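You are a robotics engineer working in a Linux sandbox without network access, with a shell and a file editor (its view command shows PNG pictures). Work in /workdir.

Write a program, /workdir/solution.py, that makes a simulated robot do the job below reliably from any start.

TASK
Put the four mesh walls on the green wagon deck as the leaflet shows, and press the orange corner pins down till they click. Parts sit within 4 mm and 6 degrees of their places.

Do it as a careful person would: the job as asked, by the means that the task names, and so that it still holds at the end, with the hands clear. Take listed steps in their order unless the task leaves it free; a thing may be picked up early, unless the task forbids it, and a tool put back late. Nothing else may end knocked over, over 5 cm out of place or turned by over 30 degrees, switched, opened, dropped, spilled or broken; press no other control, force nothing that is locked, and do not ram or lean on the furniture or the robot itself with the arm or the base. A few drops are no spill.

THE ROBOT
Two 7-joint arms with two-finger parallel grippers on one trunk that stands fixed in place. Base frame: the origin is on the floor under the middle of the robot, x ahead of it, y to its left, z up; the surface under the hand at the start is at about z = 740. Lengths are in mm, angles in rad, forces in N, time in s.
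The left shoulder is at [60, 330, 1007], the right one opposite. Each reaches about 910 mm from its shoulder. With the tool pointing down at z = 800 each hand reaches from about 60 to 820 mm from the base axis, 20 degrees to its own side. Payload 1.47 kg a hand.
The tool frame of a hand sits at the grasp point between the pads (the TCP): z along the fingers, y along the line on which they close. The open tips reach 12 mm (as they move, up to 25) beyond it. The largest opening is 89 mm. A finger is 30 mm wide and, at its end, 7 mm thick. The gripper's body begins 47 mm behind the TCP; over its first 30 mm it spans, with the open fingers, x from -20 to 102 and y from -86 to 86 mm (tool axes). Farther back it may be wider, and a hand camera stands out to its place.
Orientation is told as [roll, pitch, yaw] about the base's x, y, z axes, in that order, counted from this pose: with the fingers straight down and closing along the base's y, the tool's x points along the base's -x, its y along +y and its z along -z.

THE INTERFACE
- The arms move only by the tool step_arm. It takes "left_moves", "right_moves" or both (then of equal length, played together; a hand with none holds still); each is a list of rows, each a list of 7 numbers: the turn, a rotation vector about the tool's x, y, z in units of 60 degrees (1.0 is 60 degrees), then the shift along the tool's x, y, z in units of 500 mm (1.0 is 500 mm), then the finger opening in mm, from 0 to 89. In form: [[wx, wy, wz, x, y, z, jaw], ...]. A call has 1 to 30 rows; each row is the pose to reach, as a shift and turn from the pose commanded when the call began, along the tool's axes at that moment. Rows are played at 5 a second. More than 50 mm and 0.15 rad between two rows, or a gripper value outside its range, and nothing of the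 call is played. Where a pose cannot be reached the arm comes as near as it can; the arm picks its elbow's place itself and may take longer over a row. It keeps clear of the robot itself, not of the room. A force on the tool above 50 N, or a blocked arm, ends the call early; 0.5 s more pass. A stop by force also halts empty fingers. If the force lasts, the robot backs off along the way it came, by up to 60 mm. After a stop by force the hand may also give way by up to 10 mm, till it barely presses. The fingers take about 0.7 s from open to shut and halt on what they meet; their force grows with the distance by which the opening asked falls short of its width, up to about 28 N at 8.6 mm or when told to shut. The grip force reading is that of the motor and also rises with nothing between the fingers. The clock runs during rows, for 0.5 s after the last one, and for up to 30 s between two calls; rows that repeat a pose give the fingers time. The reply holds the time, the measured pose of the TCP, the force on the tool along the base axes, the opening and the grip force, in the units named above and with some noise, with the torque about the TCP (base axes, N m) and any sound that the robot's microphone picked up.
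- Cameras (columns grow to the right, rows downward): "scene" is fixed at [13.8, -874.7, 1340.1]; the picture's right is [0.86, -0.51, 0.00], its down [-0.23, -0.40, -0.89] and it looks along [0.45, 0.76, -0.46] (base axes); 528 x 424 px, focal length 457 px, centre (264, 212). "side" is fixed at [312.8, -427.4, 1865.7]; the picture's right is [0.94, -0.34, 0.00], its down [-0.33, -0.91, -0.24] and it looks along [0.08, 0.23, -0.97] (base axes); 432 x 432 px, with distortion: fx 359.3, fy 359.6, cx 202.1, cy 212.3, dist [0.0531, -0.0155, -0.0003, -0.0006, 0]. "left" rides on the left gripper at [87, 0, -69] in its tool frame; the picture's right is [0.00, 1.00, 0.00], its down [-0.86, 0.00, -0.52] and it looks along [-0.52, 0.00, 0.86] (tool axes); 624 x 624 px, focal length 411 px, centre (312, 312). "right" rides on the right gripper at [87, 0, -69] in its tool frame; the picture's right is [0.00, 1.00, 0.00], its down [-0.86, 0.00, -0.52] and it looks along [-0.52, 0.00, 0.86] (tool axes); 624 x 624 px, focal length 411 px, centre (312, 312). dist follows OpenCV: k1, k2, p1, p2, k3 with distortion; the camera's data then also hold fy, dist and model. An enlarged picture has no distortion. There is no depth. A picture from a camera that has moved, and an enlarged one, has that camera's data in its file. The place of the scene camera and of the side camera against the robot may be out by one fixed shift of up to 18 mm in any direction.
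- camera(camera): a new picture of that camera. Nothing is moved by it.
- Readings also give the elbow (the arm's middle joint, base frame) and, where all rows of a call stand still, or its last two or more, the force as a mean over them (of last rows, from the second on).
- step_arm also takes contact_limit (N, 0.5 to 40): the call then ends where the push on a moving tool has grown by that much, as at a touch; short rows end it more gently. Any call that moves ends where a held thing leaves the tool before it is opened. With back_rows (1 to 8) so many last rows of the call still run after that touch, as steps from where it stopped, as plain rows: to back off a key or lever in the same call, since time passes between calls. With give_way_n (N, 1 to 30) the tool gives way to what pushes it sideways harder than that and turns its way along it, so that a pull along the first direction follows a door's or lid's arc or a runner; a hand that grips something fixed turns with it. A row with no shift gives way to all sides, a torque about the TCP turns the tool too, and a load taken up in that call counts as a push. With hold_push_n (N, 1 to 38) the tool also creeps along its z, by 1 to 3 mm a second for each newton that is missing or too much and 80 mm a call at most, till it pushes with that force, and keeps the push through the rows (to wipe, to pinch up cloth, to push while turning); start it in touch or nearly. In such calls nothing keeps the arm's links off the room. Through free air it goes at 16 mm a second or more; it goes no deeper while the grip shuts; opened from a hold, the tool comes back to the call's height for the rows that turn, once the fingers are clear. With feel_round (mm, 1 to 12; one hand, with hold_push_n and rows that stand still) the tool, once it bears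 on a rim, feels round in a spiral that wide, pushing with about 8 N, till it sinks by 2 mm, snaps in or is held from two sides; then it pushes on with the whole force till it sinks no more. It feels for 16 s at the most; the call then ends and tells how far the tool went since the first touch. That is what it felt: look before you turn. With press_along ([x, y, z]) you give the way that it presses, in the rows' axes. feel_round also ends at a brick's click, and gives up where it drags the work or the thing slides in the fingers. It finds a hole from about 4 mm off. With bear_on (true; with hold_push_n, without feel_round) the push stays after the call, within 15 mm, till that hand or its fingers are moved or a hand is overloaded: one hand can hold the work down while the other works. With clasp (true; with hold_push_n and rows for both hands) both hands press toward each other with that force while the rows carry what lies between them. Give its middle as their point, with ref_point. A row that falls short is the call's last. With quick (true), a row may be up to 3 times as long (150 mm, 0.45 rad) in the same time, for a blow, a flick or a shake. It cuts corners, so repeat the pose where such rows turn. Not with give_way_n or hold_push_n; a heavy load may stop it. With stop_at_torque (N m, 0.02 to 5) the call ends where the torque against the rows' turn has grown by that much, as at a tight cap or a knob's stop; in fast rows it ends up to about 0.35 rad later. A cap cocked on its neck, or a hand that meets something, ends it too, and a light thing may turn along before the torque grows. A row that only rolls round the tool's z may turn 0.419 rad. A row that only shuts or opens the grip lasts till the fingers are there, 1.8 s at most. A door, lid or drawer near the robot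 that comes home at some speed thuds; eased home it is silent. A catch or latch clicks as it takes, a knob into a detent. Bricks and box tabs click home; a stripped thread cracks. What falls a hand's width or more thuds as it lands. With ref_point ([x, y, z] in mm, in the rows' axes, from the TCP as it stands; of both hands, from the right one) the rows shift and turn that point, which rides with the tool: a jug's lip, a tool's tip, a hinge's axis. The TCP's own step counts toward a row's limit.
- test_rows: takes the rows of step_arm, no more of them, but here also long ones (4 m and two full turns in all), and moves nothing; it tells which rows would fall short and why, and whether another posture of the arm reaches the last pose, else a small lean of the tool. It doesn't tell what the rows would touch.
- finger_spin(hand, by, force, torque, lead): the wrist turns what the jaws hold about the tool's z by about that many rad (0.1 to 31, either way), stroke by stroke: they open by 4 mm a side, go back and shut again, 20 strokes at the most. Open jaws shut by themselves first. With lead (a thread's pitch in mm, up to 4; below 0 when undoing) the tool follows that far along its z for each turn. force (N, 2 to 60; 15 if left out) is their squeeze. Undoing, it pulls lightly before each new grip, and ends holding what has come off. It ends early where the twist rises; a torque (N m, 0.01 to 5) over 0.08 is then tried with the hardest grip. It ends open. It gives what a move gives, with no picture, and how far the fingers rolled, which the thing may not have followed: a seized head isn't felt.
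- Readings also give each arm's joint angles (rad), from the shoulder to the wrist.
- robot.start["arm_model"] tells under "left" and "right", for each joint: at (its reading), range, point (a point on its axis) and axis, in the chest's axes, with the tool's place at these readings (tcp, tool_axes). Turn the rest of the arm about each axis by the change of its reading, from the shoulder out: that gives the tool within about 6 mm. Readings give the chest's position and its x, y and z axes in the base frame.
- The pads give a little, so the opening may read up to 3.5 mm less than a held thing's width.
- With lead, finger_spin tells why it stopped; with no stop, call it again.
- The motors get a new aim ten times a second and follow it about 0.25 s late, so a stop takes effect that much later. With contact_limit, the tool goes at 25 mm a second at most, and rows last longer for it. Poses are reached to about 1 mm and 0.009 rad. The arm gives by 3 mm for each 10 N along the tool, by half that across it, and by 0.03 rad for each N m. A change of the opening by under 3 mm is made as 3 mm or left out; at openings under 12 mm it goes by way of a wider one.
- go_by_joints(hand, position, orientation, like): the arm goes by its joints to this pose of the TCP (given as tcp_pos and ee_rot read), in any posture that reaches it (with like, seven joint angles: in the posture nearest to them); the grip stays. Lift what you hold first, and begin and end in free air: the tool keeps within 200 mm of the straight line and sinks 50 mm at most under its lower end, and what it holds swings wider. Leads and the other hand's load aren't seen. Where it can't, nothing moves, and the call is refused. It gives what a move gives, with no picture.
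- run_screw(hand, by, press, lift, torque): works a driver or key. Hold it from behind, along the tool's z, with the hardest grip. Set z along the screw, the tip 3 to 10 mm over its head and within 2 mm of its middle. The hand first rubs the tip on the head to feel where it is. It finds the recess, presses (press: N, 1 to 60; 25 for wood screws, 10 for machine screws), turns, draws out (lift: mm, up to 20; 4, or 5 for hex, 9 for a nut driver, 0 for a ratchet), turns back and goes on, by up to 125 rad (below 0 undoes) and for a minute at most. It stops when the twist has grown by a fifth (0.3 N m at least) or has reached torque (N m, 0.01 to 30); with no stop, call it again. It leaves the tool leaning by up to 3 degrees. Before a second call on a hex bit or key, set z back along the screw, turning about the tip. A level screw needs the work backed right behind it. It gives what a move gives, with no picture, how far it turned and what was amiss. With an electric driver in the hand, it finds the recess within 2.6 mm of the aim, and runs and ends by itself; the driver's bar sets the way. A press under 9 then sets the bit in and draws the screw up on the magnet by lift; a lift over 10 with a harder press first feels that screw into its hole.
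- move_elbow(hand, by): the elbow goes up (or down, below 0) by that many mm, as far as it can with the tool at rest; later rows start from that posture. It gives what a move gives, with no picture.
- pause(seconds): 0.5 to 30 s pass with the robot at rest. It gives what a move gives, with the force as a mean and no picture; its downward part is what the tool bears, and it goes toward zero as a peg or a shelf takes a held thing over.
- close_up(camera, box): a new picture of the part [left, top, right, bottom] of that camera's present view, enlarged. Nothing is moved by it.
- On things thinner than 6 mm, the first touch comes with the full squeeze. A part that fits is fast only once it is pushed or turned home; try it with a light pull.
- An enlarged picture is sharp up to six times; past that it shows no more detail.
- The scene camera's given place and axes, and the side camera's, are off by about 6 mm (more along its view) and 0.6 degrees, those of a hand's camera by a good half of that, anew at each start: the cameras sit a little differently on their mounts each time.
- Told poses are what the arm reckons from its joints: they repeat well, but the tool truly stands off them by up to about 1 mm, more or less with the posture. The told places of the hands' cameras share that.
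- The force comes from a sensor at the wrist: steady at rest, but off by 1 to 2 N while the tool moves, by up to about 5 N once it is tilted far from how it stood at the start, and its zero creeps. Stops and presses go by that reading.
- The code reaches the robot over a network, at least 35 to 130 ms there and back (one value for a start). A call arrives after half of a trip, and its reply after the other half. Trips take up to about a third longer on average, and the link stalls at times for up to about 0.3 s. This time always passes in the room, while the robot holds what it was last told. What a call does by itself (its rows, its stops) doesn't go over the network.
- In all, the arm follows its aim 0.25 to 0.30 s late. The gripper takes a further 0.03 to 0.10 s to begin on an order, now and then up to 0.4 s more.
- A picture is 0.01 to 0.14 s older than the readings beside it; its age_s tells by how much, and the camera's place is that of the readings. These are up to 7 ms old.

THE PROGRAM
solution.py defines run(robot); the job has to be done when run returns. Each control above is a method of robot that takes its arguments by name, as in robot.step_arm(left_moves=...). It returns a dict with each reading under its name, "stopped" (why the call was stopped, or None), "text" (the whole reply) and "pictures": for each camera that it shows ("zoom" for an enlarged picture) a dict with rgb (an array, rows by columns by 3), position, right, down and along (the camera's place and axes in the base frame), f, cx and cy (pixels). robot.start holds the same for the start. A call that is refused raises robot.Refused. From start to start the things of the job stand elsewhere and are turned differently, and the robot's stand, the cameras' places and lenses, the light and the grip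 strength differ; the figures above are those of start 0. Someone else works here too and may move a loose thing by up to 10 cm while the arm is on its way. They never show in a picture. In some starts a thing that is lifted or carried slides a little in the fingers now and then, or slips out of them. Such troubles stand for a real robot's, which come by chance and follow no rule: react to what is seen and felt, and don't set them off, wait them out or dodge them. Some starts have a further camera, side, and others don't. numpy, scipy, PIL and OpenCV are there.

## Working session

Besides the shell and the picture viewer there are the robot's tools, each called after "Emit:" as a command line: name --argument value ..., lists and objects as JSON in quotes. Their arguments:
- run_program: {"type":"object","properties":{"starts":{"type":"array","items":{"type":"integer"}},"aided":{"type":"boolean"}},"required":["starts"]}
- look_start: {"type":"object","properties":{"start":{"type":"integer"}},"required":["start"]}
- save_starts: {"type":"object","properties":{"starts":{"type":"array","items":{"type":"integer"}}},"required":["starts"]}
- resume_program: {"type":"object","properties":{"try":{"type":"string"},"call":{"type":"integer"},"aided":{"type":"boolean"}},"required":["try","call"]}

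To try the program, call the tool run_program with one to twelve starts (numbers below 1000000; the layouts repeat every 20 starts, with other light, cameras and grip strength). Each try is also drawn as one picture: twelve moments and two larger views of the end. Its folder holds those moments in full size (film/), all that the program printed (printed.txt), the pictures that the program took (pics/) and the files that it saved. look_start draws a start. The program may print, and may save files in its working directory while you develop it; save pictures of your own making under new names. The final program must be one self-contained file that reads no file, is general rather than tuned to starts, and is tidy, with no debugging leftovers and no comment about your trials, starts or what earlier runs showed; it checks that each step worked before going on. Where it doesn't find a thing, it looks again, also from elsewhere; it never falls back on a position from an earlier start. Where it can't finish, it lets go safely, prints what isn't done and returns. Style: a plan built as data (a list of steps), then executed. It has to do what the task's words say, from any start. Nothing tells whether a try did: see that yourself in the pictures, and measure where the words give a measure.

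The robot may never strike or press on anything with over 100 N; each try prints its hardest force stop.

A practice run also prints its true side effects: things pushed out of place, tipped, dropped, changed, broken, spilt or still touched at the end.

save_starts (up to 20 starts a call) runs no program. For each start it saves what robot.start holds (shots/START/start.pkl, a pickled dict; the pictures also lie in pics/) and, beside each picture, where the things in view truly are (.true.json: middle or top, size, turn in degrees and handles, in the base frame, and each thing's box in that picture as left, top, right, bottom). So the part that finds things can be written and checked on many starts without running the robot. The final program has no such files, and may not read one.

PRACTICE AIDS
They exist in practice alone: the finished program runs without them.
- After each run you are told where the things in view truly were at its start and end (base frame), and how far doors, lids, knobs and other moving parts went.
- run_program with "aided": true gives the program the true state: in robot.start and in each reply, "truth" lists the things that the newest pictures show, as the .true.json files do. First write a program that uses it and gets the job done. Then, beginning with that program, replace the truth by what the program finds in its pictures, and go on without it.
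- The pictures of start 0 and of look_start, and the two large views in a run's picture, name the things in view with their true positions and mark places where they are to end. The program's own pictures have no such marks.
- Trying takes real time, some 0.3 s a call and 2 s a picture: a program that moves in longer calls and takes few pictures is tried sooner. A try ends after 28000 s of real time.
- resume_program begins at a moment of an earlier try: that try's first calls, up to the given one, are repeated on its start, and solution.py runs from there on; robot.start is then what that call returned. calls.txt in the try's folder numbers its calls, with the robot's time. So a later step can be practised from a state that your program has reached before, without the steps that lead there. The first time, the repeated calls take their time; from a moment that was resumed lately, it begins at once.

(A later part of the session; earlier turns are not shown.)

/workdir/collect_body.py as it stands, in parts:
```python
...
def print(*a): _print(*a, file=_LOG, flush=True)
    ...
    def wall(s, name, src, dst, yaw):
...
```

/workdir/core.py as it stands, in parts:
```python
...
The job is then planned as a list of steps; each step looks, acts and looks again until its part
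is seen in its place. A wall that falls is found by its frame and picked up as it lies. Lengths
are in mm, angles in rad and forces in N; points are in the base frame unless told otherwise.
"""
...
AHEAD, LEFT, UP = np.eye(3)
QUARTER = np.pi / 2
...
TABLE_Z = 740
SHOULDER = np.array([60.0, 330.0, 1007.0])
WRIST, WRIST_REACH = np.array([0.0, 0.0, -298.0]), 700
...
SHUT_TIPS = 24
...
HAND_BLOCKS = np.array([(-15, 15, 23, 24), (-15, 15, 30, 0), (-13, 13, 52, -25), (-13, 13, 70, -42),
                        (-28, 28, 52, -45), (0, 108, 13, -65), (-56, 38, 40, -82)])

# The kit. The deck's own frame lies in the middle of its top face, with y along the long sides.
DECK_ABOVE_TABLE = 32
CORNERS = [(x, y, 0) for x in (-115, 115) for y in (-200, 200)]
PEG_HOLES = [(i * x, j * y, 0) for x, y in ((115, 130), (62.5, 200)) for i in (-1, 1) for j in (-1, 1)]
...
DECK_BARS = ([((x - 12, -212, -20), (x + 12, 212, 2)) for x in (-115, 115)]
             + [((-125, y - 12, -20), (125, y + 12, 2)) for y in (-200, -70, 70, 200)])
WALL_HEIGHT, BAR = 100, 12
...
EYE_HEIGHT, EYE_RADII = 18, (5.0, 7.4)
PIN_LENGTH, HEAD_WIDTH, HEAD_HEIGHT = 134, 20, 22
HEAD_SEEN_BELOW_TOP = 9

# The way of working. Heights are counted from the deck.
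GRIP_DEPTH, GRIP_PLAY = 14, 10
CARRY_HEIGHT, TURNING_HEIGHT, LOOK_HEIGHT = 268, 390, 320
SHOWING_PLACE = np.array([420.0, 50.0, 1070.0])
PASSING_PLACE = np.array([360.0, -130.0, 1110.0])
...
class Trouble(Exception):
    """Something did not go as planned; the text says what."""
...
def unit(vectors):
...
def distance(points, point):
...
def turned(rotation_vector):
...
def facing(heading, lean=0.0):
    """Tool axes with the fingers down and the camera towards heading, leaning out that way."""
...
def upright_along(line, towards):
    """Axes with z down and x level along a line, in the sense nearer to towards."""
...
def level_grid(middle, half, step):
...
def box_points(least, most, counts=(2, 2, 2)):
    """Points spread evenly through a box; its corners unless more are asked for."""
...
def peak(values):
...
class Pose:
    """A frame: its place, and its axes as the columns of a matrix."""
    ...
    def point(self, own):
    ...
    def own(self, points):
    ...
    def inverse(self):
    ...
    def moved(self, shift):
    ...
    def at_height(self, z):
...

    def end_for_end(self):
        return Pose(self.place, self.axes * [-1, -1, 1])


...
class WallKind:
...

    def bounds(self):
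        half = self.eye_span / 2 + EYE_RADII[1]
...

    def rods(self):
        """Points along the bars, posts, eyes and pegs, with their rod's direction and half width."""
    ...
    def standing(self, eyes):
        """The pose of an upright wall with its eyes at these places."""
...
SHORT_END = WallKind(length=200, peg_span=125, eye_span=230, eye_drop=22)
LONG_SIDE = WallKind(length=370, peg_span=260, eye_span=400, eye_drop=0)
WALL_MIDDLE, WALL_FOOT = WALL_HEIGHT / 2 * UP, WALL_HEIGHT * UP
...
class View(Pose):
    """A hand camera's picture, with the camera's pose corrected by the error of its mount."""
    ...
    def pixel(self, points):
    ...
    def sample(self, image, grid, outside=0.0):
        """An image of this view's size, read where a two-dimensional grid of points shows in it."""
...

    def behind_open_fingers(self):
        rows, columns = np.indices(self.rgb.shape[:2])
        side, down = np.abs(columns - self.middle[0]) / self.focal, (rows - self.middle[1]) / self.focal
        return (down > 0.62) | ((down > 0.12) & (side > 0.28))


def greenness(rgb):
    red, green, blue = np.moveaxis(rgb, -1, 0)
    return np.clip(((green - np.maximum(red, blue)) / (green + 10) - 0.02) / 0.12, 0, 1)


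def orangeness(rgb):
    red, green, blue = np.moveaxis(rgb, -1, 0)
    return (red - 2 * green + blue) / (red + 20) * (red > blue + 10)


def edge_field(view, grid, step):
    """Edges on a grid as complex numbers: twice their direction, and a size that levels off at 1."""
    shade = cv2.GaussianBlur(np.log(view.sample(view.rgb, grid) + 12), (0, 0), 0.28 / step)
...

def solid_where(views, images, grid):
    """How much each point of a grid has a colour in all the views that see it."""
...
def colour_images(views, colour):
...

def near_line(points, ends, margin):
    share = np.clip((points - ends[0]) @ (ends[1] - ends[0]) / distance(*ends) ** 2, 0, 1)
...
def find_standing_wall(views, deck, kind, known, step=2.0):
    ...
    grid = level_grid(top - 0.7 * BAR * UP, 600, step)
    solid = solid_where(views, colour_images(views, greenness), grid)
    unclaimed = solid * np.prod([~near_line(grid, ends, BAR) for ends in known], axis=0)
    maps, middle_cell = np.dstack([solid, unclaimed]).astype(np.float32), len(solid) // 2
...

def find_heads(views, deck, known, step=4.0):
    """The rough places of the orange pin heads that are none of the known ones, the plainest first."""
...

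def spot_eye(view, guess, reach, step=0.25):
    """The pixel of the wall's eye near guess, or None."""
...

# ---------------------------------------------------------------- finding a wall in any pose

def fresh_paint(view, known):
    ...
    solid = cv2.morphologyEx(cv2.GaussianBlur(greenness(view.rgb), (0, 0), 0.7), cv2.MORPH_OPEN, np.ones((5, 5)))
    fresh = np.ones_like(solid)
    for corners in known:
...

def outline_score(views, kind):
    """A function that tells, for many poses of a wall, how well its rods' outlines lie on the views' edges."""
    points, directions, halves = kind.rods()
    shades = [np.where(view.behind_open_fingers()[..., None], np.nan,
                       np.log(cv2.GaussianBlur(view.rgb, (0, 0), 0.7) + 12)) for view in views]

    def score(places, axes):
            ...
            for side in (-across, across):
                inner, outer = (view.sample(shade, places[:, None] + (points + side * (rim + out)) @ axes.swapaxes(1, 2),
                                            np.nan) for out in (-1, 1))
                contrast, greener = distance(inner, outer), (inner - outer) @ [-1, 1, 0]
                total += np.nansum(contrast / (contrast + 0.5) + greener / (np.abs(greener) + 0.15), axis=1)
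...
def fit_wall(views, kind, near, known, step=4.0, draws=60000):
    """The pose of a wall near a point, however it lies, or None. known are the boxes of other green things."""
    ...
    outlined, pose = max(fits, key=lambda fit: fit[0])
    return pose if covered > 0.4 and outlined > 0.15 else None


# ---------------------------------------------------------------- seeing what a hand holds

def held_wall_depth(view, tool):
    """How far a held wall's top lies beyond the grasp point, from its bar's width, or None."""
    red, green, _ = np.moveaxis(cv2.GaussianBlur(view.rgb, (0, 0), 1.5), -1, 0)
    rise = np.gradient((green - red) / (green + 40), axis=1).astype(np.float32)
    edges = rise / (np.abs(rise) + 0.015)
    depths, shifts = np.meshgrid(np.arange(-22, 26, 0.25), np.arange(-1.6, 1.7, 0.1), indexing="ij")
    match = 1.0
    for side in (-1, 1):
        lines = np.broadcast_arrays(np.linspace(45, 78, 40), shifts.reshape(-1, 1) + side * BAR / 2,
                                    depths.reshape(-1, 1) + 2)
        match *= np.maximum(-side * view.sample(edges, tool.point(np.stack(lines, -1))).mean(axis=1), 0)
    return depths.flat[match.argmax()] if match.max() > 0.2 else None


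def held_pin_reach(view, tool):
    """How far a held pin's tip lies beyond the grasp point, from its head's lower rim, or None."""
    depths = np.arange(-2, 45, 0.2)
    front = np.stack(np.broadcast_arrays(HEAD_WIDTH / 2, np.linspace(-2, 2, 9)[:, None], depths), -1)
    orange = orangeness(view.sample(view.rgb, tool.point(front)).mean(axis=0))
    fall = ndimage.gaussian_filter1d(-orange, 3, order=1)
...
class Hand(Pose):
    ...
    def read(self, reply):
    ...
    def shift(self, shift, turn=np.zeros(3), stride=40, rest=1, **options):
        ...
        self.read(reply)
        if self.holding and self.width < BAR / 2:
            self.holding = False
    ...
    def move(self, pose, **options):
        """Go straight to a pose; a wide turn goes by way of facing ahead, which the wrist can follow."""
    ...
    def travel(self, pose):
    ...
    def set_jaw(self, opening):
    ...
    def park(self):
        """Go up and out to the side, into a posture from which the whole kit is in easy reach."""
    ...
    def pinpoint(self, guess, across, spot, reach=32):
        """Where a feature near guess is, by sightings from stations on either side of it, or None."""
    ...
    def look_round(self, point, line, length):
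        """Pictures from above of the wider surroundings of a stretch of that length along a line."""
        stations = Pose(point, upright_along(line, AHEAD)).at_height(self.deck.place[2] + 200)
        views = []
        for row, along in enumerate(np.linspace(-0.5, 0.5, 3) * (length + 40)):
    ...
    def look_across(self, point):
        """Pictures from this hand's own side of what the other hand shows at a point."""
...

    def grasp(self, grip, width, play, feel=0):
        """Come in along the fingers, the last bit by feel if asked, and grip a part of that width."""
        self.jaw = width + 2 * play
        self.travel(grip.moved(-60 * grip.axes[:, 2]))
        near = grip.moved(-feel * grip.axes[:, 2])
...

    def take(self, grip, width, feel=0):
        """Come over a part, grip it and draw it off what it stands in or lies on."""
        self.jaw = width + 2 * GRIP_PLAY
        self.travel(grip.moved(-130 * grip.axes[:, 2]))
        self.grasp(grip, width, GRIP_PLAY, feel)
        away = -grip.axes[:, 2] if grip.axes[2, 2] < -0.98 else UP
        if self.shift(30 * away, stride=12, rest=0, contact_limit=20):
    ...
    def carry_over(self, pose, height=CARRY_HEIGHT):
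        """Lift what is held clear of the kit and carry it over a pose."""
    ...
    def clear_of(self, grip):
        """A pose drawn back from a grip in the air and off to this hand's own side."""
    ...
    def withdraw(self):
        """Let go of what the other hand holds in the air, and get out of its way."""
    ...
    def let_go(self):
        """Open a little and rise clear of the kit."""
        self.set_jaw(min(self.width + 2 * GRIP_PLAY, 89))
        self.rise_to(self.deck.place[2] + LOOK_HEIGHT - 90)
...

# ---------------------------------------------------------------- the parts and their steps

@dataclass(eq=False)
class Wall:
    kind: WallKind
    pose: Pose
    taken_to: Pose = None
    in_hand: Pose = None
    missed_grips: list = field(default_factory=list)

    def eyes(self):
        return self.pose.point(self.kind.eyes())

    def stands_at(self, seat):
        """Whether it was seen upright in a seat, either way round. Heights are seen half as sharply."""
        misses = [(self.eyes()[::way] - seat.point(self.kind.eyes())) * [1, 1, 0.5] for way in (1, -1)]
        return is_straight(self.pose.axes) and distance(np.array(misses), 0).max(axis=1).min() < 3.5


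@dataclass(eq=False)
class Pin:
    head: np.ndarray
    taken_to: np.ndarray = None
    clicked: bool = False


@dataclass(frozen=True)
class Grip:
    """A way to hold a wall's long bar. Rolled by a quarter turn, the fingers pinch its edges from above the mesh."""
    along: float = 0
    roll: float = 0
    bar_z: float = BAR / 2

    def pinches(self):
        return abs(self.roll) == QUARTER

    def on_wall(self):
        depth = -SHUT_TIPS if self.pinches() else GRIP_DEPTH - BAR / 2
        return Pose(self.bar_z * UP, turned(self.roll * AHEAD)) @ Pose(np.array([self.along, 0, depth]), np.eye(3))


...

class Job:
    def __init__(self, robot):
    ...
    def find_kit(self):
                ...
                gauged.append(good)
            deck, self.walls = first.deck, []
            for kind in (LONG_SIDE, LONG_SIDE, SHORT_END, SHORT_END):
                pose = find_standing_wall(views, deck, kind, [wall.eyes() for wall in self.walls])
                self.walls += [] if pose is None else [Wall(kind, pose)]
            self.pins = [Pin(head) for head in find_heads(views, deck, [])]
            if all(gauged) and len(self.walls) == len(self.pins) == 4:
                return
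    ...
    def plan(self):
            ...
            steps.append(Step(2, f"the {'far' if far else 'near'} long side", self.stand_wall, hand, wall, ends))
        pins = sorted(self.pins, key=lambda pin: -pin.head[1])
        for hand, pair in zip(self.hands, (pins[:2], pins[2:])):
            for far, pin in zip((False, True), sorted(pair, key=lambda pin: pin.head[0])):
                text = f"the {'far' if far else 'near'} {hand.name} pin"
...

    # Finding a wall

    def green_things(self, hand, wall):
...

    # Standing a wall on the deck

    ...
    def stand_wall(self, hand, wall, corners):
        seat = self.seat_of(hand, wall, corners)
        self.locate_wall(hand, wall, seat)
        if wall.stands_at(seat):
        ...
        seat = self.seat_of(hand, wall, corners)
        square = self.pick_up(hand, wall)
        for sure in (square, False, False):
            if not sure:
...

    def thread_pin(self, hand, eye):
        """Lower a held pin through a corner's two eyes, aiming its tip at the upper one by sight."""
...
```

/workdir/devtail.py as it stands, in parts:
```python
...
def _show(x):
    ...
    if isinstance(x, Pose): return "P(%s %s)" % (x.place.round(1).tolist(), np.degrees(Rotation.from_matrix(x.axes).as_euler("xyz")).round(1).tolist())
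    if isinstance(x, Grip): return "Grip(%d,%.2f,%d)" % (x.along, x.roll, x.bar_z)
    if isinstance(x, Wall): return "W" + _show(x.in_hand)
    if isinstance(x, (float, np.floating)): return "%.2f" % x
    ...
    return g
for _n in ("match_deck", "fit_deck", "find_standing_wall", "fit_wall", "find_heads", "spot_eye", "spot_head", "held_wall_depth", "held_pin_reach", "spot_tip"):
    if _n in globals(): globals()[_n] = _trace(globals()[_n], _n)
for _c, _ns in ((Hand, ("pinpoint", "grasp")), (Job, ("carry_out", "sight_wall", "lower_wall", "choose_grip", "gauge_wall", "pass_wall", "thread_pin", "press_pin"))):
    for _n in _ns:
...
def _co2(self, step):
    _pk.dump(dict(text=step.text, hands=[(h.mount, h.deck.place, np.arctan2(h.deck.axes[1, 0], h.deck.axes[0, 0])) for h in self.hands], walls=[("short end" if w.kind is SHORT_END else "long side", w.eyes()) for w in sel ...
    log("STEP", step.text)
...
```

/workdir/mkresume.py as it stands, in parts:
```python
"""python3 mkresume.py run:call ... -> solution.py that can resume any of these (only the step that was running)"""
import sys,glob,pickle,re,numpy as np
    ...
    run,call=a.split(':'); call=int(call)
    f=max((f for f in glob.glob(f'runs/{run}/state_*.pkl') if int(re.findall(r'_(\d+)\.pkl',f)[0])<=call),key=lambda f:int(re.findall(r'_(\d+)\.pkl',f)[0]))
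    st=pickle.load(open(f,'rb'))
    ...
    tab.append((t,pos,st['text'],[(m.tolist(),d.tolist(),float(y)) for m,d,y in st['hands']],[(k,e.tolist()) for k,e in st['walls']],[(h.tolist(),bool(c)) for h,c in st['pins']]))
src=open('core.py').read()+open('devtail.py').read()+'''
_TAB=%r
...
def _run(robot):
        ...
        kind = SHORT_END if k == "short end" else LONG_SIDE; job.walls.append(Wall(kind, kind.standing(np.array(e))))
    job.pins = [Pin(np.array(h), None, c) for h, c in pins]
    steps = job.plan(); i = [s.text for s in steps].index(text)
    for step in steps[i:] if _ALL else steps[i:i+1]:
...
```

```bash
cd /workdir && python3 - <<'E'
s=open('core.py').read()
def rep(a,b):
    global s
    assert s.count(a)==1,(s.count(a),a)
    s=s.replace(a,b)
def cut(a,b,new):
    """replace from the start of a up to (not including) b"""
    global s
    assert s.count(a)==1,(s.count(a),a)
    i=s.index(a); j=s.index(b,i)
    s=s[:i]+new+s[j:]

rep('''is seen in its place. A wall that falls is found by its frame and picked up as it lies. Lengths
are in mm, angles in rad and forces in N; points are in the base frame unless told otherwise.''',
'''is seen in its place. A part that falls is searched for and picked up as it lies. Lengths are
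in mm, angles in rad and forces in N; points are in the base frame unless told otherwise.''')
rep('''PIN_LENGTH, HEAD_WIDTH, HEAD_HEIGHT = 134, 20, 22
HEAD_SEEN_BELOW_TOP = 9
''','''PIN_LENGTH, SHAFT_WIDTH, HEAD_WIDTH, HEAD_HEIGHT = 134, 6, 20, 22
HEAD_SEEN_BELOW_TOP = 9
HOLDER_RADIUS, PIN_HOLDER_HEIGHT = 11, 45
''')
rep('''    def end_for_end(self):
        return Pose(self.place, self.axes * [-1, -1, 1])
''','''    def spun(self, angle):
        return Pose(self.place, self.axes @ turned(angle * UP))
''')
rep('''    def behind_open_fingers(self):
        rows, columns = np.indices(self.rgb.shape[:2])
        side, down = np.abs(columns - self.middle[0]) / self.focal, (rows - self.middle[1]) / self.focal
        return (down > 0.62) | ((down > 0.12) & (side > 0.28))
''','''    def behind_open_fingers(self):
        rows, columns = np.indices(self.rgb.shape[:2])
        side, down = np.abs(columns - self.middle[0]) / self.focal, (rows - self.middle[1]) / self.focal
        return (down > 0.62) | ((down > 0.12) & (side > 0.28))

    def within(self, boxes):
        """The pixels that some boxes cover, each given by its corners."""
        covered = np.zeros(self.rgb.shape[:2], np.uint8)
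        for corners in boxes:
            if self.own(corners)[:, 2].min() > 1:
                cv2.fillConvexPoly(covered, cv2.convexHull(self.pixel(corners).round().astype(np.int32)), 1)
        return covered > 0

    def shade(self):
        """The colours' logarithms, which shadows merely shift; unknown behind the open fingers."""
        shade = np.log(cv2.GaussianBlur(self.rgb, (0, 0), 0.7) + 12)
        return np.where(self.behind_open_fingers()[..., None], np.nan, shade)
''')
cut('def solid_where(','def near_line(','''def seen_in(views, images, grid):
    """The views' images read on a grid, with nan where a view shows nothing of a point."""
    return np.array([view.sample(image, grid, np.nan) for view, image in zip(views, images)])


''')
rep('''    solid = solid_where(views, colour_images(views, greenness), grid)
''','''    seen = seen_in(views, [np.where(view.behind_open_fingers(), np.nan, greenness(view.rgb)) for view in views], grid)
    solid = np.nan_to_num(seen, nan=1.0).min(axis=0) * (np.isfinite(seen).sum(axis=0) >= 2)
''')
cut('def find_heads(','def spot_eye(','''def find_head(views, near, reach, known):
    """The middle of the plainest orange pin head near a point and outside the known boxes, or None."""
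    images = [np.where(view.behind_open_fingers() | view.within(known), np.nan,
                       np.clip((orangeness(view.rgb) - 0.1) / 0.1, 0, 1)) for view in views]
    for half, half_height, step in ((reach, 160, 5.0), (24, 24, 1.0)):
        grid = np.array([level_grid(near + height * UP, half, step)
                         for height in np.arange(-half_height, half_height, step)])
        solid = ndimage.gaussian_filter([np.nansum(seen, axis=0) / np.maximum(np.isfinite(seen).sum(axis=0), 3)
                                         for seen in (seen_in(views, images, level) for level in grid)], 7 / step)
        near = grid[peak(solid)]
    return near if solid.max() > 0.35 else None


''')
rep('finding a wall in any pose','finding a part in any pose')
cut('''    fresh = np.ones_like(solid)''','''

def outline_score''','''    return np.minimum(2 * solid - 1, ~view.within(known)) * ~view.behind_open_fingers()
''')
rep('''    shades = [np.where(view.behind_open_fingers()[..., None], np.nan,
                       np.log(cv2.GaussianBlur(view.rgb, (0, 0), 0.7) + 12)) for view in views]
''','''    shades = [view.shade() for view in views]
''')
rep('''                inner, outer = (view.sample(shade, places[:, None] + (points + side * (rim + out)) @ axes.swapaxes(1, 2),
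                                            np.nan) for out in (-1, 1))
''','''                grids = [places[:, None] + (points + side * (rim + out)) @ axes.swapaxes(1, 2) for out in (-1, 1)]
                inner, outer = (view.sample(shade, grid, np.nan) for grid in grids)
''')
rep('''    return pose if covered > 0.4 and outlined > 0.15 else None
''','''    return pose if covered > 0.4 and outlined > 0.15 else None


def fit_pin(views, near, known, draws=30000):
    """The pose of a pin near a point, however it lies, or None. Its shaft shows as a stripe of another hue."""
    head = find_head(views, near, 260, known)
    if head is None:
        return None
    ways = unit(np.random.default_rng(0).normal(size=(draws, 3)))
    ways = ways[(ways[:, 2] < 0.5) & (head[2] + (PIN_LENGTH - HEAD_HEIGHT) * ways[:, 2] > TABLE_Z - SHAFT_WIDTH)]
    shafts = head + ways[:, None] * np.linspace(0.75 * HEAD_HEIGHT, PIN_LENGTH - HEAD_HEIGHT, 20)[:, None]
    stripes = []
    for view in views:
        hue = view.shade() - 0.9 * view.shade().mean(axis=-1, keepdims=True)
        across = SHAFT_WIDTH * unit(np.cross(ways[:, None], shafts - view.place))
        left, *core, right = (view.sample(hue, shafts + out * across, np.nan) for out in (-0.85, -0.3, 0, 0.3, 0.85))
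        stripe = ((np.mean(core, axis=0) - left) * (np.mean(core, axis=0) - right)).sum(axis=-1)
        stripes.append(stripe / (np.abs(stripe) + 0.002) * (1 - view.sample(greenness(view.rgb), shafts)))
    score = np.nansum(stripes, axis=(0, 2)) / np.maximum(np.isfinite(stripes).sum(axis=(0, 2)), 40)
    if not (score > 0.25).any():
        return None
    way = ways[score.argmax()]
    return Pose(head - HEAD_HEIGHT / 2 * way, facing(np.arctan2(way[1], way[0]), np.arccos(-way[2])))
''')
rep("self.width < BAR / 2:","self.width < SHAFT_WIDTH / 2:")
rep('''        stations = Pose(point, upright_along(line, AHEAD)).at_height(self.deck.place[2] + 200)
''','''        stations = Pose(point, upright_along(line, AHEAD)).at_height(max(self.deck.place[2] + 200, point[2] + 90))
''')

cut('''# ---------------------------------------------------------------- the parts and their steps''','''class Job:''','''# ---------------------------------------------------------------- the parts

@dataclass(frozen=True)
class Grip:
    """The tool's pose in a part's frame. A makeshift grip is taken by feel and changed in the air afterwards."""
    tool: Pose
    awkwardness: float
    makeshift: bool


def bar_grip(along=0, roll=0, bar_z=BAR / 2):
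    """A grip on a wall's long bar. Rolled by a quarter turn, the fingers pinch its edges from above the mesh."""
    pinch = abs(roll) == QUARTER
    axes, depth = turned(roll * AHEAD), -SHUT_TIPS if pinch else GRIP_DEPTH - BAR / 2
    tool = Pose(bar_z * UP + axes @ [along, 0, depth], axes)
    return Grip(tool, abs(along) / 30 + (6 if pinch else 12 * abs(roll)), pinch)


def head_grip(below_top=GRIP_DEPTH, pitch=0):
    """A grip on a pin's head. Pitched away from the shaft, the fingers take it with their tips."""
    axes, depth = turned(pitch * LEFT), HEAD_WIDTH / 4 - SHUT_TIPS if pitch else 0
    return Grip(Pose(below_top * UP + axes @ [0, 0, depth], axes), 3 + below_top / 20 if pitch else 0, pitch != 0)


def is_straight(axes, within=0.035):
    """Whether a frame's z is, near enough, along that of the frame it is told in."""
    return abs(axes[2, 2]) > np.cos(within)


class Part:
    """A loose part: where it was last seen, where it was taken since, and how it sits in the fingers."""

    def __init__(self, pose):
        self.pose, self.taken_to, self.in_hand = pose, None, None
        self.missed_grips = []


class Wall(Part):
    width, middle, spins = BAR, WALL_MIDDLE, (0, np.pi)
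    grips = [bar_grip(along, roll, bar_z) for along in range(-60, 61, 5)
             for roll, bar_z in [*product((0, -0.17, 0.17), [BAR / 2]),
                                 *product((-QUARTER, QUARTER), (BAR / 2, WALL_HEIGHT - BAR / 2))]]

    def __init__(self, kind, pose):
        super().__init__(pose)
        self.kind, self.length = kind, kind.length
        self.holders = pose.point([[end * kind.peg_span / 2, 0, WALL_HEIGHT + HOLDER_RADIUS] for end in (-1, 1)])

    def eyes(self):
        return self.pose.point(self.kind.eyes())

    def box(self):
        half = self.kind.eye_span / 2 + EYE_RADII[1]
        return self.pose.point(box_points((-half, -BAR / 2 - 2, -2), (half, BAR / 2 + 2, WALL_HEIGHT + 2)))

    def balls(self):
        """The middles of balls that fill it, and their radius."""
        half = self.kind.eye_span / 2
        return self.pose.point(box_points((-half, 0, BAR / 2), (half, 0, WALL_HEIGHT - BAR / 2), (50, 1, 10))), BAR / 2

    def sight(self, hand, guess):
        """Its pose by its eyes if it stands upright where it is guessed to, or None."""
        eyes = guess.point(self.kind.eyes())
        for end in np.argsort(distance(eyes, hand.place)):
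            eye = hand.pinpoint(eyes[end], guess.axes[:, 1], spot_eye)
            if eye is None or (np.abs((eye - eyes[end]) @ guess.axes) > [25, 5, 8]).any():
                return None
            eyes[end] = eye
        return self.kind.standing(eyes) if abs(distance(*eyes) - self.kind.eye_span) < 3 else None

    def fit(self, views, near, deck, parts):
        """Its pose in some views, however it lies, or None."""
        known = [part.box() for part in parts if isinstance(part, Wall) and part is not self]
        return fit_wall(views, self.kind, near, known + [deck.point(box_points(*bar)) for bar in DECK_BARS])

    def stands_at(self, seat):
        """Whether it was seen upright in a seat, either way round. Heights are seen half as sharply."""
        misses = [(self.eyes()[::way] - seat.point(self.kind.eyes())) * [1, 1, 0.5] for way in (1, -1)]
        return is_straight(self.pose.axes) and distance(np.array(misses), 0).max(axis=1).min() < 3.5


class Pin(Part):
    """A corner pin. Its own frame lies on top of its head, with z along the shaft."""
    width, length, middle, spins = HEAD_WIDTH, PIN_LENGTH, HEAD_HEIGHT / 2 * UP, np.radians(range(0, 360, 15))
    grips = [head_grip(), *(head_grip(below_top, sense * pitch) for below_top in (1, HEAD_HEIGHT / 2)
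                            for sense in (-1, 1) for pitch in np.radians(range(20, 111, 10)))]

    def __init__(self, pose):
        super().__init__(pose)
        self.clicked = False
        self.holders = pose.point(np.outer(PIN_LENGTH - np.arange(0, PIN_HOLDER_HEIGHT, HOLDER_RADIUS), UP))

    def box(self):
        return self.pose.point(self.middle + box_points([-0.8 * HEAD_WIDTH] * 3, [0.8 * HEAD_WIDTH] * 3))

    def balls(self):
        """The middles of balls that fill it, and their radius."""
        return self.pose.point(np.linspace(self.middle, PIN_LENGTH * UP, 20)), HEAD_WIDTH / 2

    def sight(self, hand, guess):
        """Its pose by its head if it stands upright where it is guessed to, or None."""
        head = hand.pinpoint(guess.place - HEAD_SEEN_BELOW_TOP * UP, hand.deck.axes[:, 0], spot_head)
        if head is None or distance(head[:2], guess.place[:2]) > 8:
            return None
        return Pose(head + HEAD_SEEN_BELOW_TOP * UP, facing(0))

    def fit(self, views, near, deck, parts):
        """Its pose in some views, however it lies, or None."""
        return fit_pin(views, near, [part.box() for part in parts if isinstance(part, Pin) and part is not self])


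# ---------------------------------------------------------------- the job

@dataclass
class Step:
    stage: int
    text: str
    action: callable
    hand: Hand
    part: Part
    on_deck: np.ndarray


''')
cut('''    def bounds(self):''','''    def rods(self):''','')
rep('''            deck, self.walls = first.deck, []
''','''            deck, self.walls, self.pins = first.deck, [], []
''')
rep('''            self.pins = [Pin(head) for head in find_heads(views, deck, [])]
''','''            for _ in CORNERS:
                head = find_head(views, deck.point(WALL_FOOT), 550, [pin.box() for pin in self.pins])
                self.pins += [] if head is None else [Pin(Pose(head + Pin.middle, facing(0)))]
''')
rep("key=lambda pin: -pin.head[1]","key=lambda pin: -pin.pose.place[1]")
rep("key=lambda pin: pin.head[0]","key=lambda pin: pin.pose.place[0]")
cut('''    # Finding a wall
''','''    # Standing a wall on the deck''','''    # Finding a part and picking it up

    def search(self, hand, part, near):
        """The pose of a part that stands, leans or lies round about a pose, or None."""
        for _ in range(3):
            middle = near.point(part.middle)
            views = hand.look_round(middle, near.axes[:, 0], part.length)
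            near = part.fit(views, middle, hand.deck, self.walls + self.pins)
            if near is None or distance(near.point(part.middle), middle) < 80:
                return near
        return None

    def locate(self, hand, part, seat):
        """Find a part where it was taken, where it was last seen, or else round about these and the deck."""
        def sightings():
            places = [pose for pose in (part.taken_to, part.pose) if pose is not None]
            yield from (part.sight(hand, pose) for pose in places if is_straight(pose.axes))
            places += [Pose(hand.deck.point(WALL_FOOT), seat.axes), seat]
            yield from (self.search(hand, part, pose) for pose in places)

        pose = next(filter(None, sightings()), None)
        if pose is None:
            raise Trouble("it is not seen anywhere")
        part.pose, part.taken_to = pose, None

    def choose_grip(self, hand, part):
        """The plainest grip on a part for which the hand has room and reach, and the part's pose to go with it."""
        table = np.append(part.pose.place[:2], hand.deck.place[2] - DECK_ABOVE_TABLE)
        balls = [other.balls() for other in self.walls + self.pins if other is not part]
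        balls += [(other.holders, HOLDER_RADIUS) for other in self.walls + self.pins]
        balls += [(hand.deck.point(box_points((-125, -210, 0), (125, 210, 0), (21, 35, 1))), 0),
                  (level_grid(table, 240, 20).reshape(-1, 3), 0)]
        middles = np.concatenate([points for points, _ in balls])
        radii = np.concatenate([np.full(len(points), radius) for points, radius in balls])

        def cost(choice):
            grip, pose = choice
            tool = pose @ grip.tool
            x, y, z = tool.own(middles).T[..., None]
            least_x, most_x, most_y, most_z = HAND_BLOCKS.T
            gaps = np.maximum(np.maximum(least_x - x, x - most_x), np.maximum(np.abs(y) - most_y, z - most_z))
            crowding = max(0, 4 - (gaps.min(axis=1) - radii).min())
            stretch = max(0, distance(tool.point(WRIST), SHOULDER * hand.mirror) - WRIST_REACH)
            lean = np.arccos(np.clip(-tool.axes[2, 2], -1, 1))
            missed = sum(distance(tool.point(WRIST / 4), other.point(WRIST / 4)) < 20 for other in part.missed_grips)
            twist = -tool.axes[:, 0] @ [1, -hand.side, 0]
            return crowding + stretch / 5 + grip.awkwardness + 6 * lean ** 3 + 4 * missed + 0.3 * twist

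        return min(product(part.grips, map(part.pose.spun, part.spins)), key=cost)

    def pick_up(self, hand, part):
        """Get a part into the hand, however it lies. Returns the grip that was used."""
        grip, part.pose = self.choose_grip(hand, part)
        tool = part.pose @ grip.tool
        part.missed_grips.append(tool)
        hand.take(tool, part.width, feel=8 * grip.makeshift)
        part.missed_grips.pop()
        middle = part.pose.point(part.middle)
        part.in_hand = grip.tool.inverse().moved((hand.put_back_at.own(middle) - tool.own(middle)) * [1, 0, 1])
        return grip

    # Changing a grip in the air

    def offer(self, holder, part, pose):
        """Bring the middle of a held part to a pose above the kit."""
        tool = pose @ Pose(-part.middle, np.eye(3)) @ part.in_hand.inverse()
        holder.carry_over(tool, TURNING_HEIGHT)
        holder.travel(tool)

    def hand_over(self, giver, part, grip, width):
        """Let the other hand take a part in the air; grip is the taker's pose in the part's frame."""
        taker, tool = self.helper_of(giver), giver @ part.in_hand @ grip
        taker.travel(taker.clear_of(tool))
        try:
            taker.grasp(tool, width, play=22)
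        except Trouble:
            taker.withdraw()
            raise
        part.in_hand = grip.inverse()
        taker.put_back_at = Pose(taker.deck.point(WALL_MIDDLE), facing(taker.inward))
        giver.withdraw()

    def gauge_wall(self, hand, wall):
        """Show a held wall to the other hand's camera, to learn how it sits in the fingers."""
        helper = self.helper_of(hand)
        showing = Pose(SHOWING_PLACE * hand.mirror, facing(0))
        hand.carry_over(showing, TURNING_HEIGHT if hand.axes[2, 2] > -0.5 else CARRY_HEIGHT)
        hand.travel(showing)
        middle = (hand @ wall.in_hand).point(WALL_MIDDLE)
        seen = wall.fit(helper.look_across(middle), middle, helper.deck, self.walls)
        helper.park()
        if seen is None:
            raise Trouble("it is not seen in the fingers")
        wall.in_hand = hand.inverse() @ seen.spun(np.pi * (seen.axes[:, 0] @ hand.axes[:, 0] < 0))
        bar = wall.in_hand.point(BAR / 2 * UP)
        if abs(bar[1]) < BAR / 2:  # The pads centre the top bar and line it up more truly than it is seen.
            line = wall.in_hand.axes[:, 0]
            wall.in_hand = Pose(-bar[1] * LEFT, turned(-np.arctan2(line[1], line[0]) * UP)) @ wall.in_hand

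    def regrip_wall(self, hand, wall):
        """Change a pinch for the plain grip, while the other hand lets the wall hang from its end post."""
        helper, place, sideways = self.helper_of(hand), PASSING_PLACE * hand.mirror, facing(hand.inward, QUARTER)
        self.gauge_wall(hand, wall)
        face_on = sideways @ turned(np.sign(wall.in_hand.axes[2, 1]) * QUARTER * AHEAD)
        end_post = np.array([wall.length / 2 - GRIP_DEPTH, 0, WALL_HEIGHT / 2 + wall.kind.eye_drop / 2])
        self.offer(hand, wall, Pose(place, face_on))
        self.hand_over(hand, wall, Pose(end_post, face_on.T @ facing(0)), BAR)
        self.offer(helper, wall, Pose(place, sideways))
        self.hand_over(helper, wall, bar_grip().tool, BAR)

    def regrip_pin(self, hand, pin):
        """Change a pitched grip for the plain one, while the other hand holds the pin upright by its shaft."""
        helper, upright = self.helper_of(hand), facing(np.sign(pin.in_hand.axes[2, 0]) * hand.inward)
        camera_below = facing(-helper.inward, -QUARTER)
        self.offer(hand, pin, Pose(PASSING_PLACE * hand.mirror, upright))
        self.hand_over(hand, pin, Pose(0.55 * PIN_LENGTH * UP, upright.T @ camera_below), SHAFT_WIDTH)
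        self.hand_over(helper, pin, Pose(GRIP_DEPTH * UP, upright.T @ facing(0)), HEAD_WIDTH)

''')
rep("self.locate_wall(hand, wall, seat)","self.locate(hand, wall, seat)")
rep('''        square = self.pick_up(hand, wall)
        for sure''','''        if self.pick_up(hand, wall).makeshift:
            self.regrip_wall(hand, wall)
        square = is_straight(wall.pose.axes) and is_straight(hand.put_back_at.axes)
        for sure''')
cut('''    # Pins
''','''    def thread_pin(''','''    # Locking a corner with its pin

    def lock_corner(self, hand, pin, corner):
        place = hand.deck.point(corner + WALL_HEIGHT * UP)
        eye = Pose(place, upright_along(hand.deck.axes[:, 1], place - hand.deck.place))
        self.locate(hand, pin, eye)
        top = pin.pose.place
        if is_straight(pin.pose.axes, 0.14) and distance(top[:2], place[:2]) < 8 and top[2] > place[2]:
            if pin.clicked and top[2] < place[2] + HEAD_HEIGHT + 12:
                return True
            pin.clicked = self.press_pin(hand, top[2], eye)
            pin.taken_to = eye.at_height(hand.place[2] - SHUT_TIPS)
            hand.move(eye.at_height(hand.place[2] + 100))
            return False
        if is_straight(pin.pose.axes):
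            hand.take(Pose(top, eye.axes) @ head_grip().tool, HEAD_WIDTH)
        elif self.pick_up(hand, pin).makeshift:
            self.regrip_pin(hand, pin)
        hand.carry_over(eye)
        pin.taken_to = eye.moved(90 * UP)
        self.thread_pin(hand, eye)
        hand.let_go()
        return False

''')
open('core.py','w').write(s)

d=open('devtail.py').read()
d=d.replace('''"Grip(%d,%.2f,%d)" % (x.along, x.roll, x.bar_z)''','''"Grip(%s)" % _show(x.tool)''')
d=d.replace("if isinstance(x, Wall): return","if isinstance(x, Part): return")
d=d.replace('"find_heads"','"find_head", "fit_pin"')
d=d.replace('''(Job, ("carry_out", "sight_wall", "lower_wall", "choose_grip", "gauge_wall", "pass_wall", "thread_pin", "press_pin"))''','''(Wall, ("sight",)), (Pin, ("sight",)), (Job, ("carry_out", "lower_wall", "choose_grip", "gauge_wall", "hand_over", "thread_pin", "press_pin"))''')
d=d.replace("(p.head, p.clicked)","(p.pose.place - 9 * UP, p.clicked)")
open('devtail.py','w').write(d)
m=open('mkresume.py').read()
m=m.replace('''    job.pins = [Pin(np.array(h), None, c) for h, c in pins]
''','''    job.pins = [Pin(Pose(np.array(h) + 9 * UP, facing(0))) for h, c in pins]
    for p, (h, c) in zip(job.pins, pins): p.clicked = c
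''')
open('mkresume.py','w').write(m)
E
python3 -c "import core" && awk 'length>120{print FILENAME": "FNR}' core.py; wc -l core.py; grep -n "end_for_end\|green_things\|\.head\b\|bounds\|field" core.py
```

```text
1251 core.py
9:from dataclasses import dataclass, field
253:def edge_field(view, grid, step):
394:    edges = edge_field(view, grid, step)
546:    edges = edge_field(view, grid, step)
```

```bash
cd /workdir && python3 - <<'E'
s=open('core.py').read()
def rep(a,b):
    global s
    assert s.count(a)==1,(s.count(a),a)
    s=s.replace(a,b)
rep("import dataclass, field","import dataclass")
rep('''        if self.pick_up(hand, wall).makeshift:
            self.regrip_wall(hand, wall)
        square = is_straight(wall.pose.axes) and is_straight(hand.put_back_at.axes)
''','''        grip = self.pick_up(hand, wall)
        square = is_straight(wall.pose.axes) and is_straight(grip.tool.axes)
        if grip.makeshift:
            self.regrip_wall(hand, wall)
''')
open('core.py','w').write(s)
E
cat > t17.py <<'E'
from t13 import *
import core, json, re
from PIL import Image
class R: start=pickle.load(open('shots/0/start.pkl','rb'))
# 1. fit_pin + choose_grip on drops
for s,i,D,d in cases():
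    if 'pics' not in d or d['truth']['centre'][2]<700 or d['truth']['tilt']<10: continue
    c=np.array(d['truth']['centre']); views=[view(p,d['mount']) for p,_ in d['pics']]
    job=Job(R); hand=job.left if d['hand']=='left' else job.right; hand.deck=Pose(*d['deck'])
    job.walls=[Wall(SHORT_END if sh else LONG_SIDE,Pose(p,a)) for sh,p,a in D['walls']]
    for w in job.walls: w.holders=hand.deck.point([[-5+e*62.5,sg*285,-9] for e in (-1,1) for sg in (-1,1)]+[[177,sg*y,-9] for y in (90,350) for sg in (-1,1)])
    pin=Pin(Pose(d['holder']+9*UP,facing(0))); job.pins=[pin]; t=time.time()
    for _ in range(3):
        p=pin.fit(views,c,hand.deck,job.pins)
        if p is None or distance(p.point([0,0,67]),c)<60: break
        job.pins.append(Pin(p))
    if p is None: print(s,i,'None'); continue
    t1=time.time()-t; pin.pose=p; g,pose=job.choose_grip(hand,pin); tool=pose@g.tool
    print(s,i,d['truth']['tilt'],'tilt %.0f'%np.degrees(np.arccos(-p.axes[2,2])),'err',p.point([0,0,67])-c,'pitch %.0f'%np.degrees(np.arctan2(g.tool.axes[0,2],g.tool.axes[2,2])),'awk %.2f'%g.awkwardness,tool.place,'x',tool.axes[:,0],'z',tool.axes[:,2],'%.1fs %.1fs'%(t1,time.time()-t))
E
cat > t18.py <<'E'
from t13 import *
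import core, json, re, sys
from PIL import Image
from scipy import ndimage
_g=ndimage.gaussian_filter; SC=[]
def g2(a,s): r=_g(a,s); SC.append(round(float(r.max()),2)); return r
core.ndimage.gaussian_filter=g2
for r in sorted(glob.glob('runs/026_*'))+sorted(glob.glob('runs/025_*')):
    st=pickle.load(open(min(glob.glob(r+'/state_*.pkl'),key=lambda f:int(re.findall(r'_(\d+)\.pkl',f)[0])),'rb')); views=[]
    for k,name in enumerate(('left','right')):
        fs=[f for f in sorted(glob.glob(f'{r}/pics/0[0-4]?_{name}.json')) if '000' not in f][-7:]
        for f in fs:
            j=json.load(open(f)); j['rgb']=np.array(Image.open(f.replace('json','png')))[...,:3]; views.append(View(j,st['hands'][k][0]))
    deck=Pose(st['hands'][0][1],np.eye(3)); pins=[]; SC.clear(); t=time.time()
    for _ in range(5):
        h=find_head(views,deck.point(WALL_FOOT),550,[p.box() for p in pins])
        if h is not None: pins.append(Pin(Pose(h+Pin.middle,facing(0))))
    print(r[-7:],len(views),[(p.pose.place-deck.place).round().astype(int).tolist() for p in pins],SC[1::2],'%.0fs'%(time.time()-t))
E
python3 t17.py > v/t17.txt & python3 t18.py; wait; cat v/t17.txt
```

```text
start84 14 [[-67, 364, 115], [-67, -367, 112], [23, 365, 113], [23, -367, 111]] [0.76, 0.74, 0.72, 0.7, 0.08] 8s
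start85 14 [[-67, 366, 112], [-68, -366, 113], [24, 366, 112], [22, -366, 112]] [0.74, 0.73, 0.71, 0.69, 0.03] 8s
start86 14 [[-67, -367, 113], [-67, 366, 109], [24, 366, 111], [23, -367, 112]] [0.74, 0.71, 0.7, 0.7, 0.06] 7s
start88 14 [[24, 366, 110], [-67, -364, 107], [-66, 366, 109], [24, -364, 106]] [0.65, 0.64, 0.64, 0.57, 0.06] 8s
start89 14 [[-67, -366, 111], [-66, 365, 112], [23, 366, 111], [24, -366, 112]] [0.74, 0.73, 0.71, 0.71, 0.06] 8s
start90 14 [[-67, -366, 113], [-66, 365, 113], [24, 365, 113], [23, -367, 112]] [0.73, 0.72, 0.7, 0.69, 0.05] 8s
start91 14 [[-66, -366, 112], [25, -365, 113], [25, 365, 111], [-65, 364, 110]] [0.72, 0.68, 0.59, 0.56, 0.04] 8s
start92 14 [[-66, 365, 112], [-66, -366, 111], [24, 366, 111], [25, -366, 111]] [0.72, 0.7, 0.67, 0.63, 0.06] 8s
start94 14 [[-68, -365, 113], [23, -365, 113], [24, 365, 113], [-66, 365, 112]] [0.74, 0.7, 0.69, 0.69, 0.08] 7s
start96 14 [[-67, -365, 113], [23, -365, 112], [24, 366, 109], [-67, 365, 108]] [0.74, 0.69, 0.61, 0.62, 0.09] 7s
start97 14 [[-67, -367, 111], [24, 365, 111], [24, -367, 111], [-66, 365, 110]] [0.71, 0.68, 0.66, 0.66, 0.05] 7s
start98 14 [[-68, -366, 109], [-66, 365, 112], [24, 365, 112], [23, -366, 109]] [0.71, 0.67, 0.66, 0.64, 0.04] 7s
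start80 14 [[-68, 365, 111], [23, 366, 111], [-67, -365, 112], [24, -365, 111]] [0.7, 0.68, 0.69, 0.62, 0.06] 7s
start81 14 [[-67, -366, 110], [24, -366, 110], [-65, 365, 110], [25, 365, 111]] [0.72, 0.67, 0.61, 0.59, 0.07] 7s
start82 14 [[-68, -364, 114], [22, -365, 113], [24, 366, 109], [-67, 365, 108]] [0.74, 0.7, 0.63, 0.63, 0.04] 7s
start83 14 [[-66, -365, 113], [24, -365, 113], [-66, 366, 110], [24, 366, 111]] [0.74, 0.7, 0.69, 0.69, 0.03] 7s
0 0 86 tilt 90 err [0.2 1.  3.1] pitch -110 awk 3.55 [447.7 155.6 779.9] x [-0.5  0.8 -0.3] z [ 0.2 -0.3 -0.9] 0.8s 1.2s
0 3 12 tilt 39 err [-32.9  31.4   8.2] pitch -40 awk 3.05 [ 531.5 -310.3  908.6] x [-0.5  0.8 -0. ] z [-0.1 -0.1 -1. ] 1.3s 1.6s
2 1 90 tilt 94 err [1.6 1.4 2.2] pitch 90 awk 3.05 [594.9 235.7 771.2] x [ 1.  -0.3 -0.1] z [-0.1  0.  -1. ] 0.7s 1.0s
2 2 86 tilt 88 err [ 1.3 -0.2  1.1] pitch -100 awk 3.55 [ 373.  -245.3  778.1] x [-0.5 -0.9 -0.2] z [-0.4  0.4 -0.8] 0.7s 1.1s
5 2 None
5 3 86 tilt 91 err [-0.9  0.8  1.8] pitch 90 awk 3.05 [ 621.1 -149.9  778.9] x [ 1.   0.2 -0. ] z [-0. -0. -1.] 0.8s 1.1s
6 0 97 tilt 104 err [-1.6  1.8 -2. ] pitch -100 awk 3.55 [182.5 373.3 757.3] x [1.  0.2 0.1] z [ 0.1 -0.2 -1. ] 0.6s 0.9s
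9 0 33 tilt 31 err [-0.6  0.3 -0.9] pitch 30 awk 3.55 [265.4 118.9 873.8] x [ 0. -1. -0.] z [ 0.1  0.  -1. ] 1.2s 1.6s
9 1 90 tilt 94 err [-1.2  1.   0.6] pitch 90 awk 3.05 [592.1 215.2 770.3] x [ 1.  -0.2 -0.1] z [-0.1  0.  -1. ] 0.7s 1.0s
12 1 86 tilt 87 err [-0.2 -0.3  3.5] pitch -80 awk 3.05 [367.9 364.7 783.6] x [ 0.7 -0.7  0.1] z [ 0.3  0.1 -1. ] 0.7s 1.0s
12 2 86 tilt 88 err [-1.   0.7  0.3] pitch -80 awk 3.05 [  86.3 -130.7  768.1] x [ 1.  -0.   0.1] z [ 0.1 -0.  -1. ] 0.6s 1.0s
12 3 99 tilt 104 err [-0.1  1.1  1.3] pitch 110 awk 3.55 [584.5 -92.4 766.9] x [0.7 0.7 0.1] z [ 0.1  0.1 -1. ] 0.6s 1.0s
14 0 29 tilt 29 err [ 0.3  1.5 -3.8] pitch 30 awk 3.55 [364.6 267.6 874.8] x [-0. -1.  0.] z [ 0.1 -0.  -1. ] 1.1s 1.5s
14 2 102 tilt 103 err [-0.7 -0.4 -0.3] pitch 110 awk 3.55 [ 384.6 -181.2  774.8] x [-0.3  1.   0. ] z [ 0.7  0.2 -0.7] 0.7s 1.1s
16 0 86 tilt 88 err [ 0.3 -1.   1.2] pitch -90 awk 3.05 [356.  307.4 780.7] x [ 0. -1. -0.] z [ 0.3  0.  -1. ] 0.7s 1.0s
```

```bash
cd /workdir && python3 - <<'E'
s=open('core.py').read()
def rep(a,b):
    global s
    assert s.count(a)==1,(s.count(a),a)
    s=s.replace(a,b)
rep('''        table = np.append(part.pose.place[:2], hand.deck.place[2] - DECK_ABOVE_TABLE)
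''','''        ground = min(hand.deck.place[2] - DECK_ABOVE_BOARD, part.pose.point(part.middle)[2] - part.width / 2)
''')
rep('''        balls += [(hand.deck.point(box_points((-125, -210, 0), (125, 210, 0), (21, 35, 1))), 0),
                  (level_grid(table, 240, 20).reshape(-1, 3), 0)]
''','''        balls += [(hand.deck.point(box_points((-125, -210, 0), (125, 210, 0), (21, 35, 1))), 0)]
''')
rep('''            crowding = max(0, 4 - (gaps.min(axis=1) - radii).min())
''','''            crowding = max(0, 4 - (gaps.min(axis=1) - radii).min())
            scraping = max(0, 4 + ground - tool.point(HAND_CORNERS)[:, 2].min())
''')
rep('''            return crowding + stretch / 5 + grip.awkwardness + 6 * lean ** 3 + 4 * missed + 0.3 * twist
''','''            return (crowding + scraping / 2 + stretch / 5 + grip.awkwardness + lean + 6 * lean ** 3
                    + 4 * missed + 0.3 * twist)
''')
rep("DECK_ABOVE_TABLE = 32\n","DECK_ABOVE_TABLE, DECK_ABOVE_BOARD = 32, 20\n")
rep('''(-28, 28, 52, -45), (0, 108, 13, -65), (-56, 38, 40, -82)])
''','''(-28, 28, 52, -45), (0, 108, 13, -65), (-56, 38, 40, -82)])
HAND_CORNERS = [(x, side * y, z) for *span, y, z in HAND_BLOCKS for x in span for side in (-1, 1)]
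''')
rep('''    def take(self, grip, width, feel=0):
        """Come over a part, grip it and draw it off what it stands in or lies on."""
        self.jaw = width + 2 * GRIP_PLAY
        self.travel(grip.moved(-130 * grip.axes[:, 2]))
        self.grasp(grip, width, GRIP_PLAY, feel)
''','''    def take(self, grip, width, feel=0):
        """Come over a part, grip it and draw it off what it stands in or lies on."""
        self.jaw = GRIP_OPENING
        self.travel(grip.moved(-130 * grip.axes[:, 2]))
        self.grasp(grip, width, GRIP_OPENING, feel)
''')
rep('''    def grasp(self, grip, width, play, feel=0):''','''    def grasp(self, grip, width, opening, feel=0):''')
rep("        self.jaw = width + 2 * play\n","        self.jaw = opening\n")
rep("taker.grasp(tool, width, play=22)","taker.grasp(tool, width, opening=56)")
rep("GRIP_DEPTH, GRIP_PLAY = 14, 10","GRIP_DEPTH, GRIP_OPENING = 14, 32")
rep("self.set_jaw(min(self.width + 2 * GRIP_PLAY, 89))","self.set_jaw(min(self.width + 20, 89))")
open('core.py','w').write(s)
E
python3 t17.py
cat > res.sh <<'E'
python3 mkresume.py 019_start61:194 019_start62:277 019_start65:148 019_start66:127 019_start68:93 019_start72:184 019_start74:95 019_start76:125 019_start77:163 019_start63:56 017_start59:129 016_start54:54 026_start97:292 027_start0:298 027_start0:386 027_start2:230 027_start2:262 027_start5:260 027_start5:289 027_start6:216 027_start9:191 027_start9:221 027_start12:251 027_start12:316 027_start14:198 027_start14:256 027_start16:214 027_start9:283 027_start16:277 "$@" > /dev/null
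E
sh res.sh && tail -12 solution.py | cut -c1-200
```

```text
0 0 86 tilt 90 err [0.2 1.  3.1] pitch -110 awk 3.55 [447.7 155.6 779.9] x [-0.5  0.8 -0.3] z [ 0.2 -0.3 -0.9] 0.7s 1.0s
0 3 12 tilt 39 err [-32.9  31.4   8.2] pitch -40 awk 3.05 [ 528.9 -312.2  908.8] x [-0.7  0.7 -0. ] z [ 0. -0. -1.] 1.0s 1.3s
2 1 90 tilt 94 err [1.6 1.4 2.2] pitch 90 awk 3.05 [594.9 235.7 771.2] x [ 1.  -0.3 -0.1] z [-0.1  0.  -1. ] 0.6s 0.9s
2 2 86 tilt 88 err [ 1.3 -0.2  1.1] pitch -100 awk 3.55 [ 368.8 -243.5  780. ] x [-0.4 -0.9 -0.2] z [-0.1  0.3 -0.9] 0.6s 0.9s
5 2 None
5 3 86 tilt 91 err [-0.9  0.8  1.8] pitch 90 awk 3.05 [ 621.1 -149.9  778.9] x [ 1.   0.2 -0. ] z [-0. -0. -1.] 0.7s 1.0s
6 0 97 tilt 104 err [-1.6  1.8 -2. ] pitch -100 awk 3.55 [183.6 368.6 757.9] x [1.  0.3 0.1] z [ 0.1  0.  -1. ] 0.6s 0.9s
9 0 33 tilt 31 err [-0.6  0.3 -0.9] pitch 30 awk 3.55 [265.4 118.9 873.8] x [ 0. -1. -0.] z [ 0.1  0.  -1. ] 1.1s 1.4s
9 1 90 tilt 94 err [-1.2  1.   0.6] pitch 90 awk 3.05 [592.1 215.2 770.3] x [ 1.  -0.2 -0.1] z [-0.1  0.  -1. ] 0.6s 0.9s
12 1 86 tilt 87 err [-0.2 -0.3  3.5] pitch -90 awk 3.05 [373.7 365.6 784.4] x [ 0.7 -0.7 -0. ] z [-0.  0. -1.] 0.6s 0.9s
12 2 86 tilt 88 err [-1.   0.7  0.3] pitch -90 awk 3.05 [  89.6 -130.8  768.3] x [ 1. -0. -0.] z [-0.  0. -1.] 0.6s 0.9s
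12 3 99 tilt 104 err [-0.1  1.1  1.3] pitch 100 awk 3.55 [586.9 -90.1 767. ] x [ 0.7  0.7 -0.1] z [-0. -0. -1.] 0.6s 0.9s
14 0 29 tilt 29 err [ 0.3  1.5 -3.8] pitch 30 awk 3.55 [364.6 267.6 874.8] x [-0. -1.  0.] z [ 0.1 -0.  -1. ] 1.1s 1.4s
14 2 102 tilt 103 err [-0.7 -0.4 -0.3] pitch -110 awk 3.55 [ 397.1 -179.3  779.9] x [ 0.1 -1.  -0.1] z [-0.   0.1 -1. ] 0.6s 1.0s
16 0 86 tilt 88 err [ 0.3 -1.   1.2] pitch -100 awk 3.55 [361.  294.1 780.6] x [ 0.  -1.  -0.2] z [-0.   0.2 -1. ] 0.6s 0.9s
    job = Job(robot)
    t, pos, text, hands, walls, pins = min(_TAB, key=lambda e: min(distance(h.place, np.array(e[1])) for h in job.hands) + abs(e[0] - robot.start["time_s"]))
    for h, (m, d, y) in zip(job.hands, hands): h.mount, h.deck = np.array(m), Pose(np.array(d), turned(y * UP))
    for k, e in walls:
        kind = SHORT_END if k == "short end" else LONG_SIDE; job.walls.append(Wall(kind, kind.standing(np.array(e))))
    job.pins = [Pin(Pose(np.array(h) + 9 * UP, facing(0))) for h, c in pins]
    for p, (h, c) in zip(job.pins, pins): p.clicked = c
    steps = job.plan(); i = [s.text for s in steps].index(text)
    for step in steps[i:] if _ALL else steps[i:i+1]:
        step.hand.back_off()
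        ok = job.carry_out(step); step.hand.park(); print(step.text, ok, _T[0], _N[0])
        if not ok: break
```

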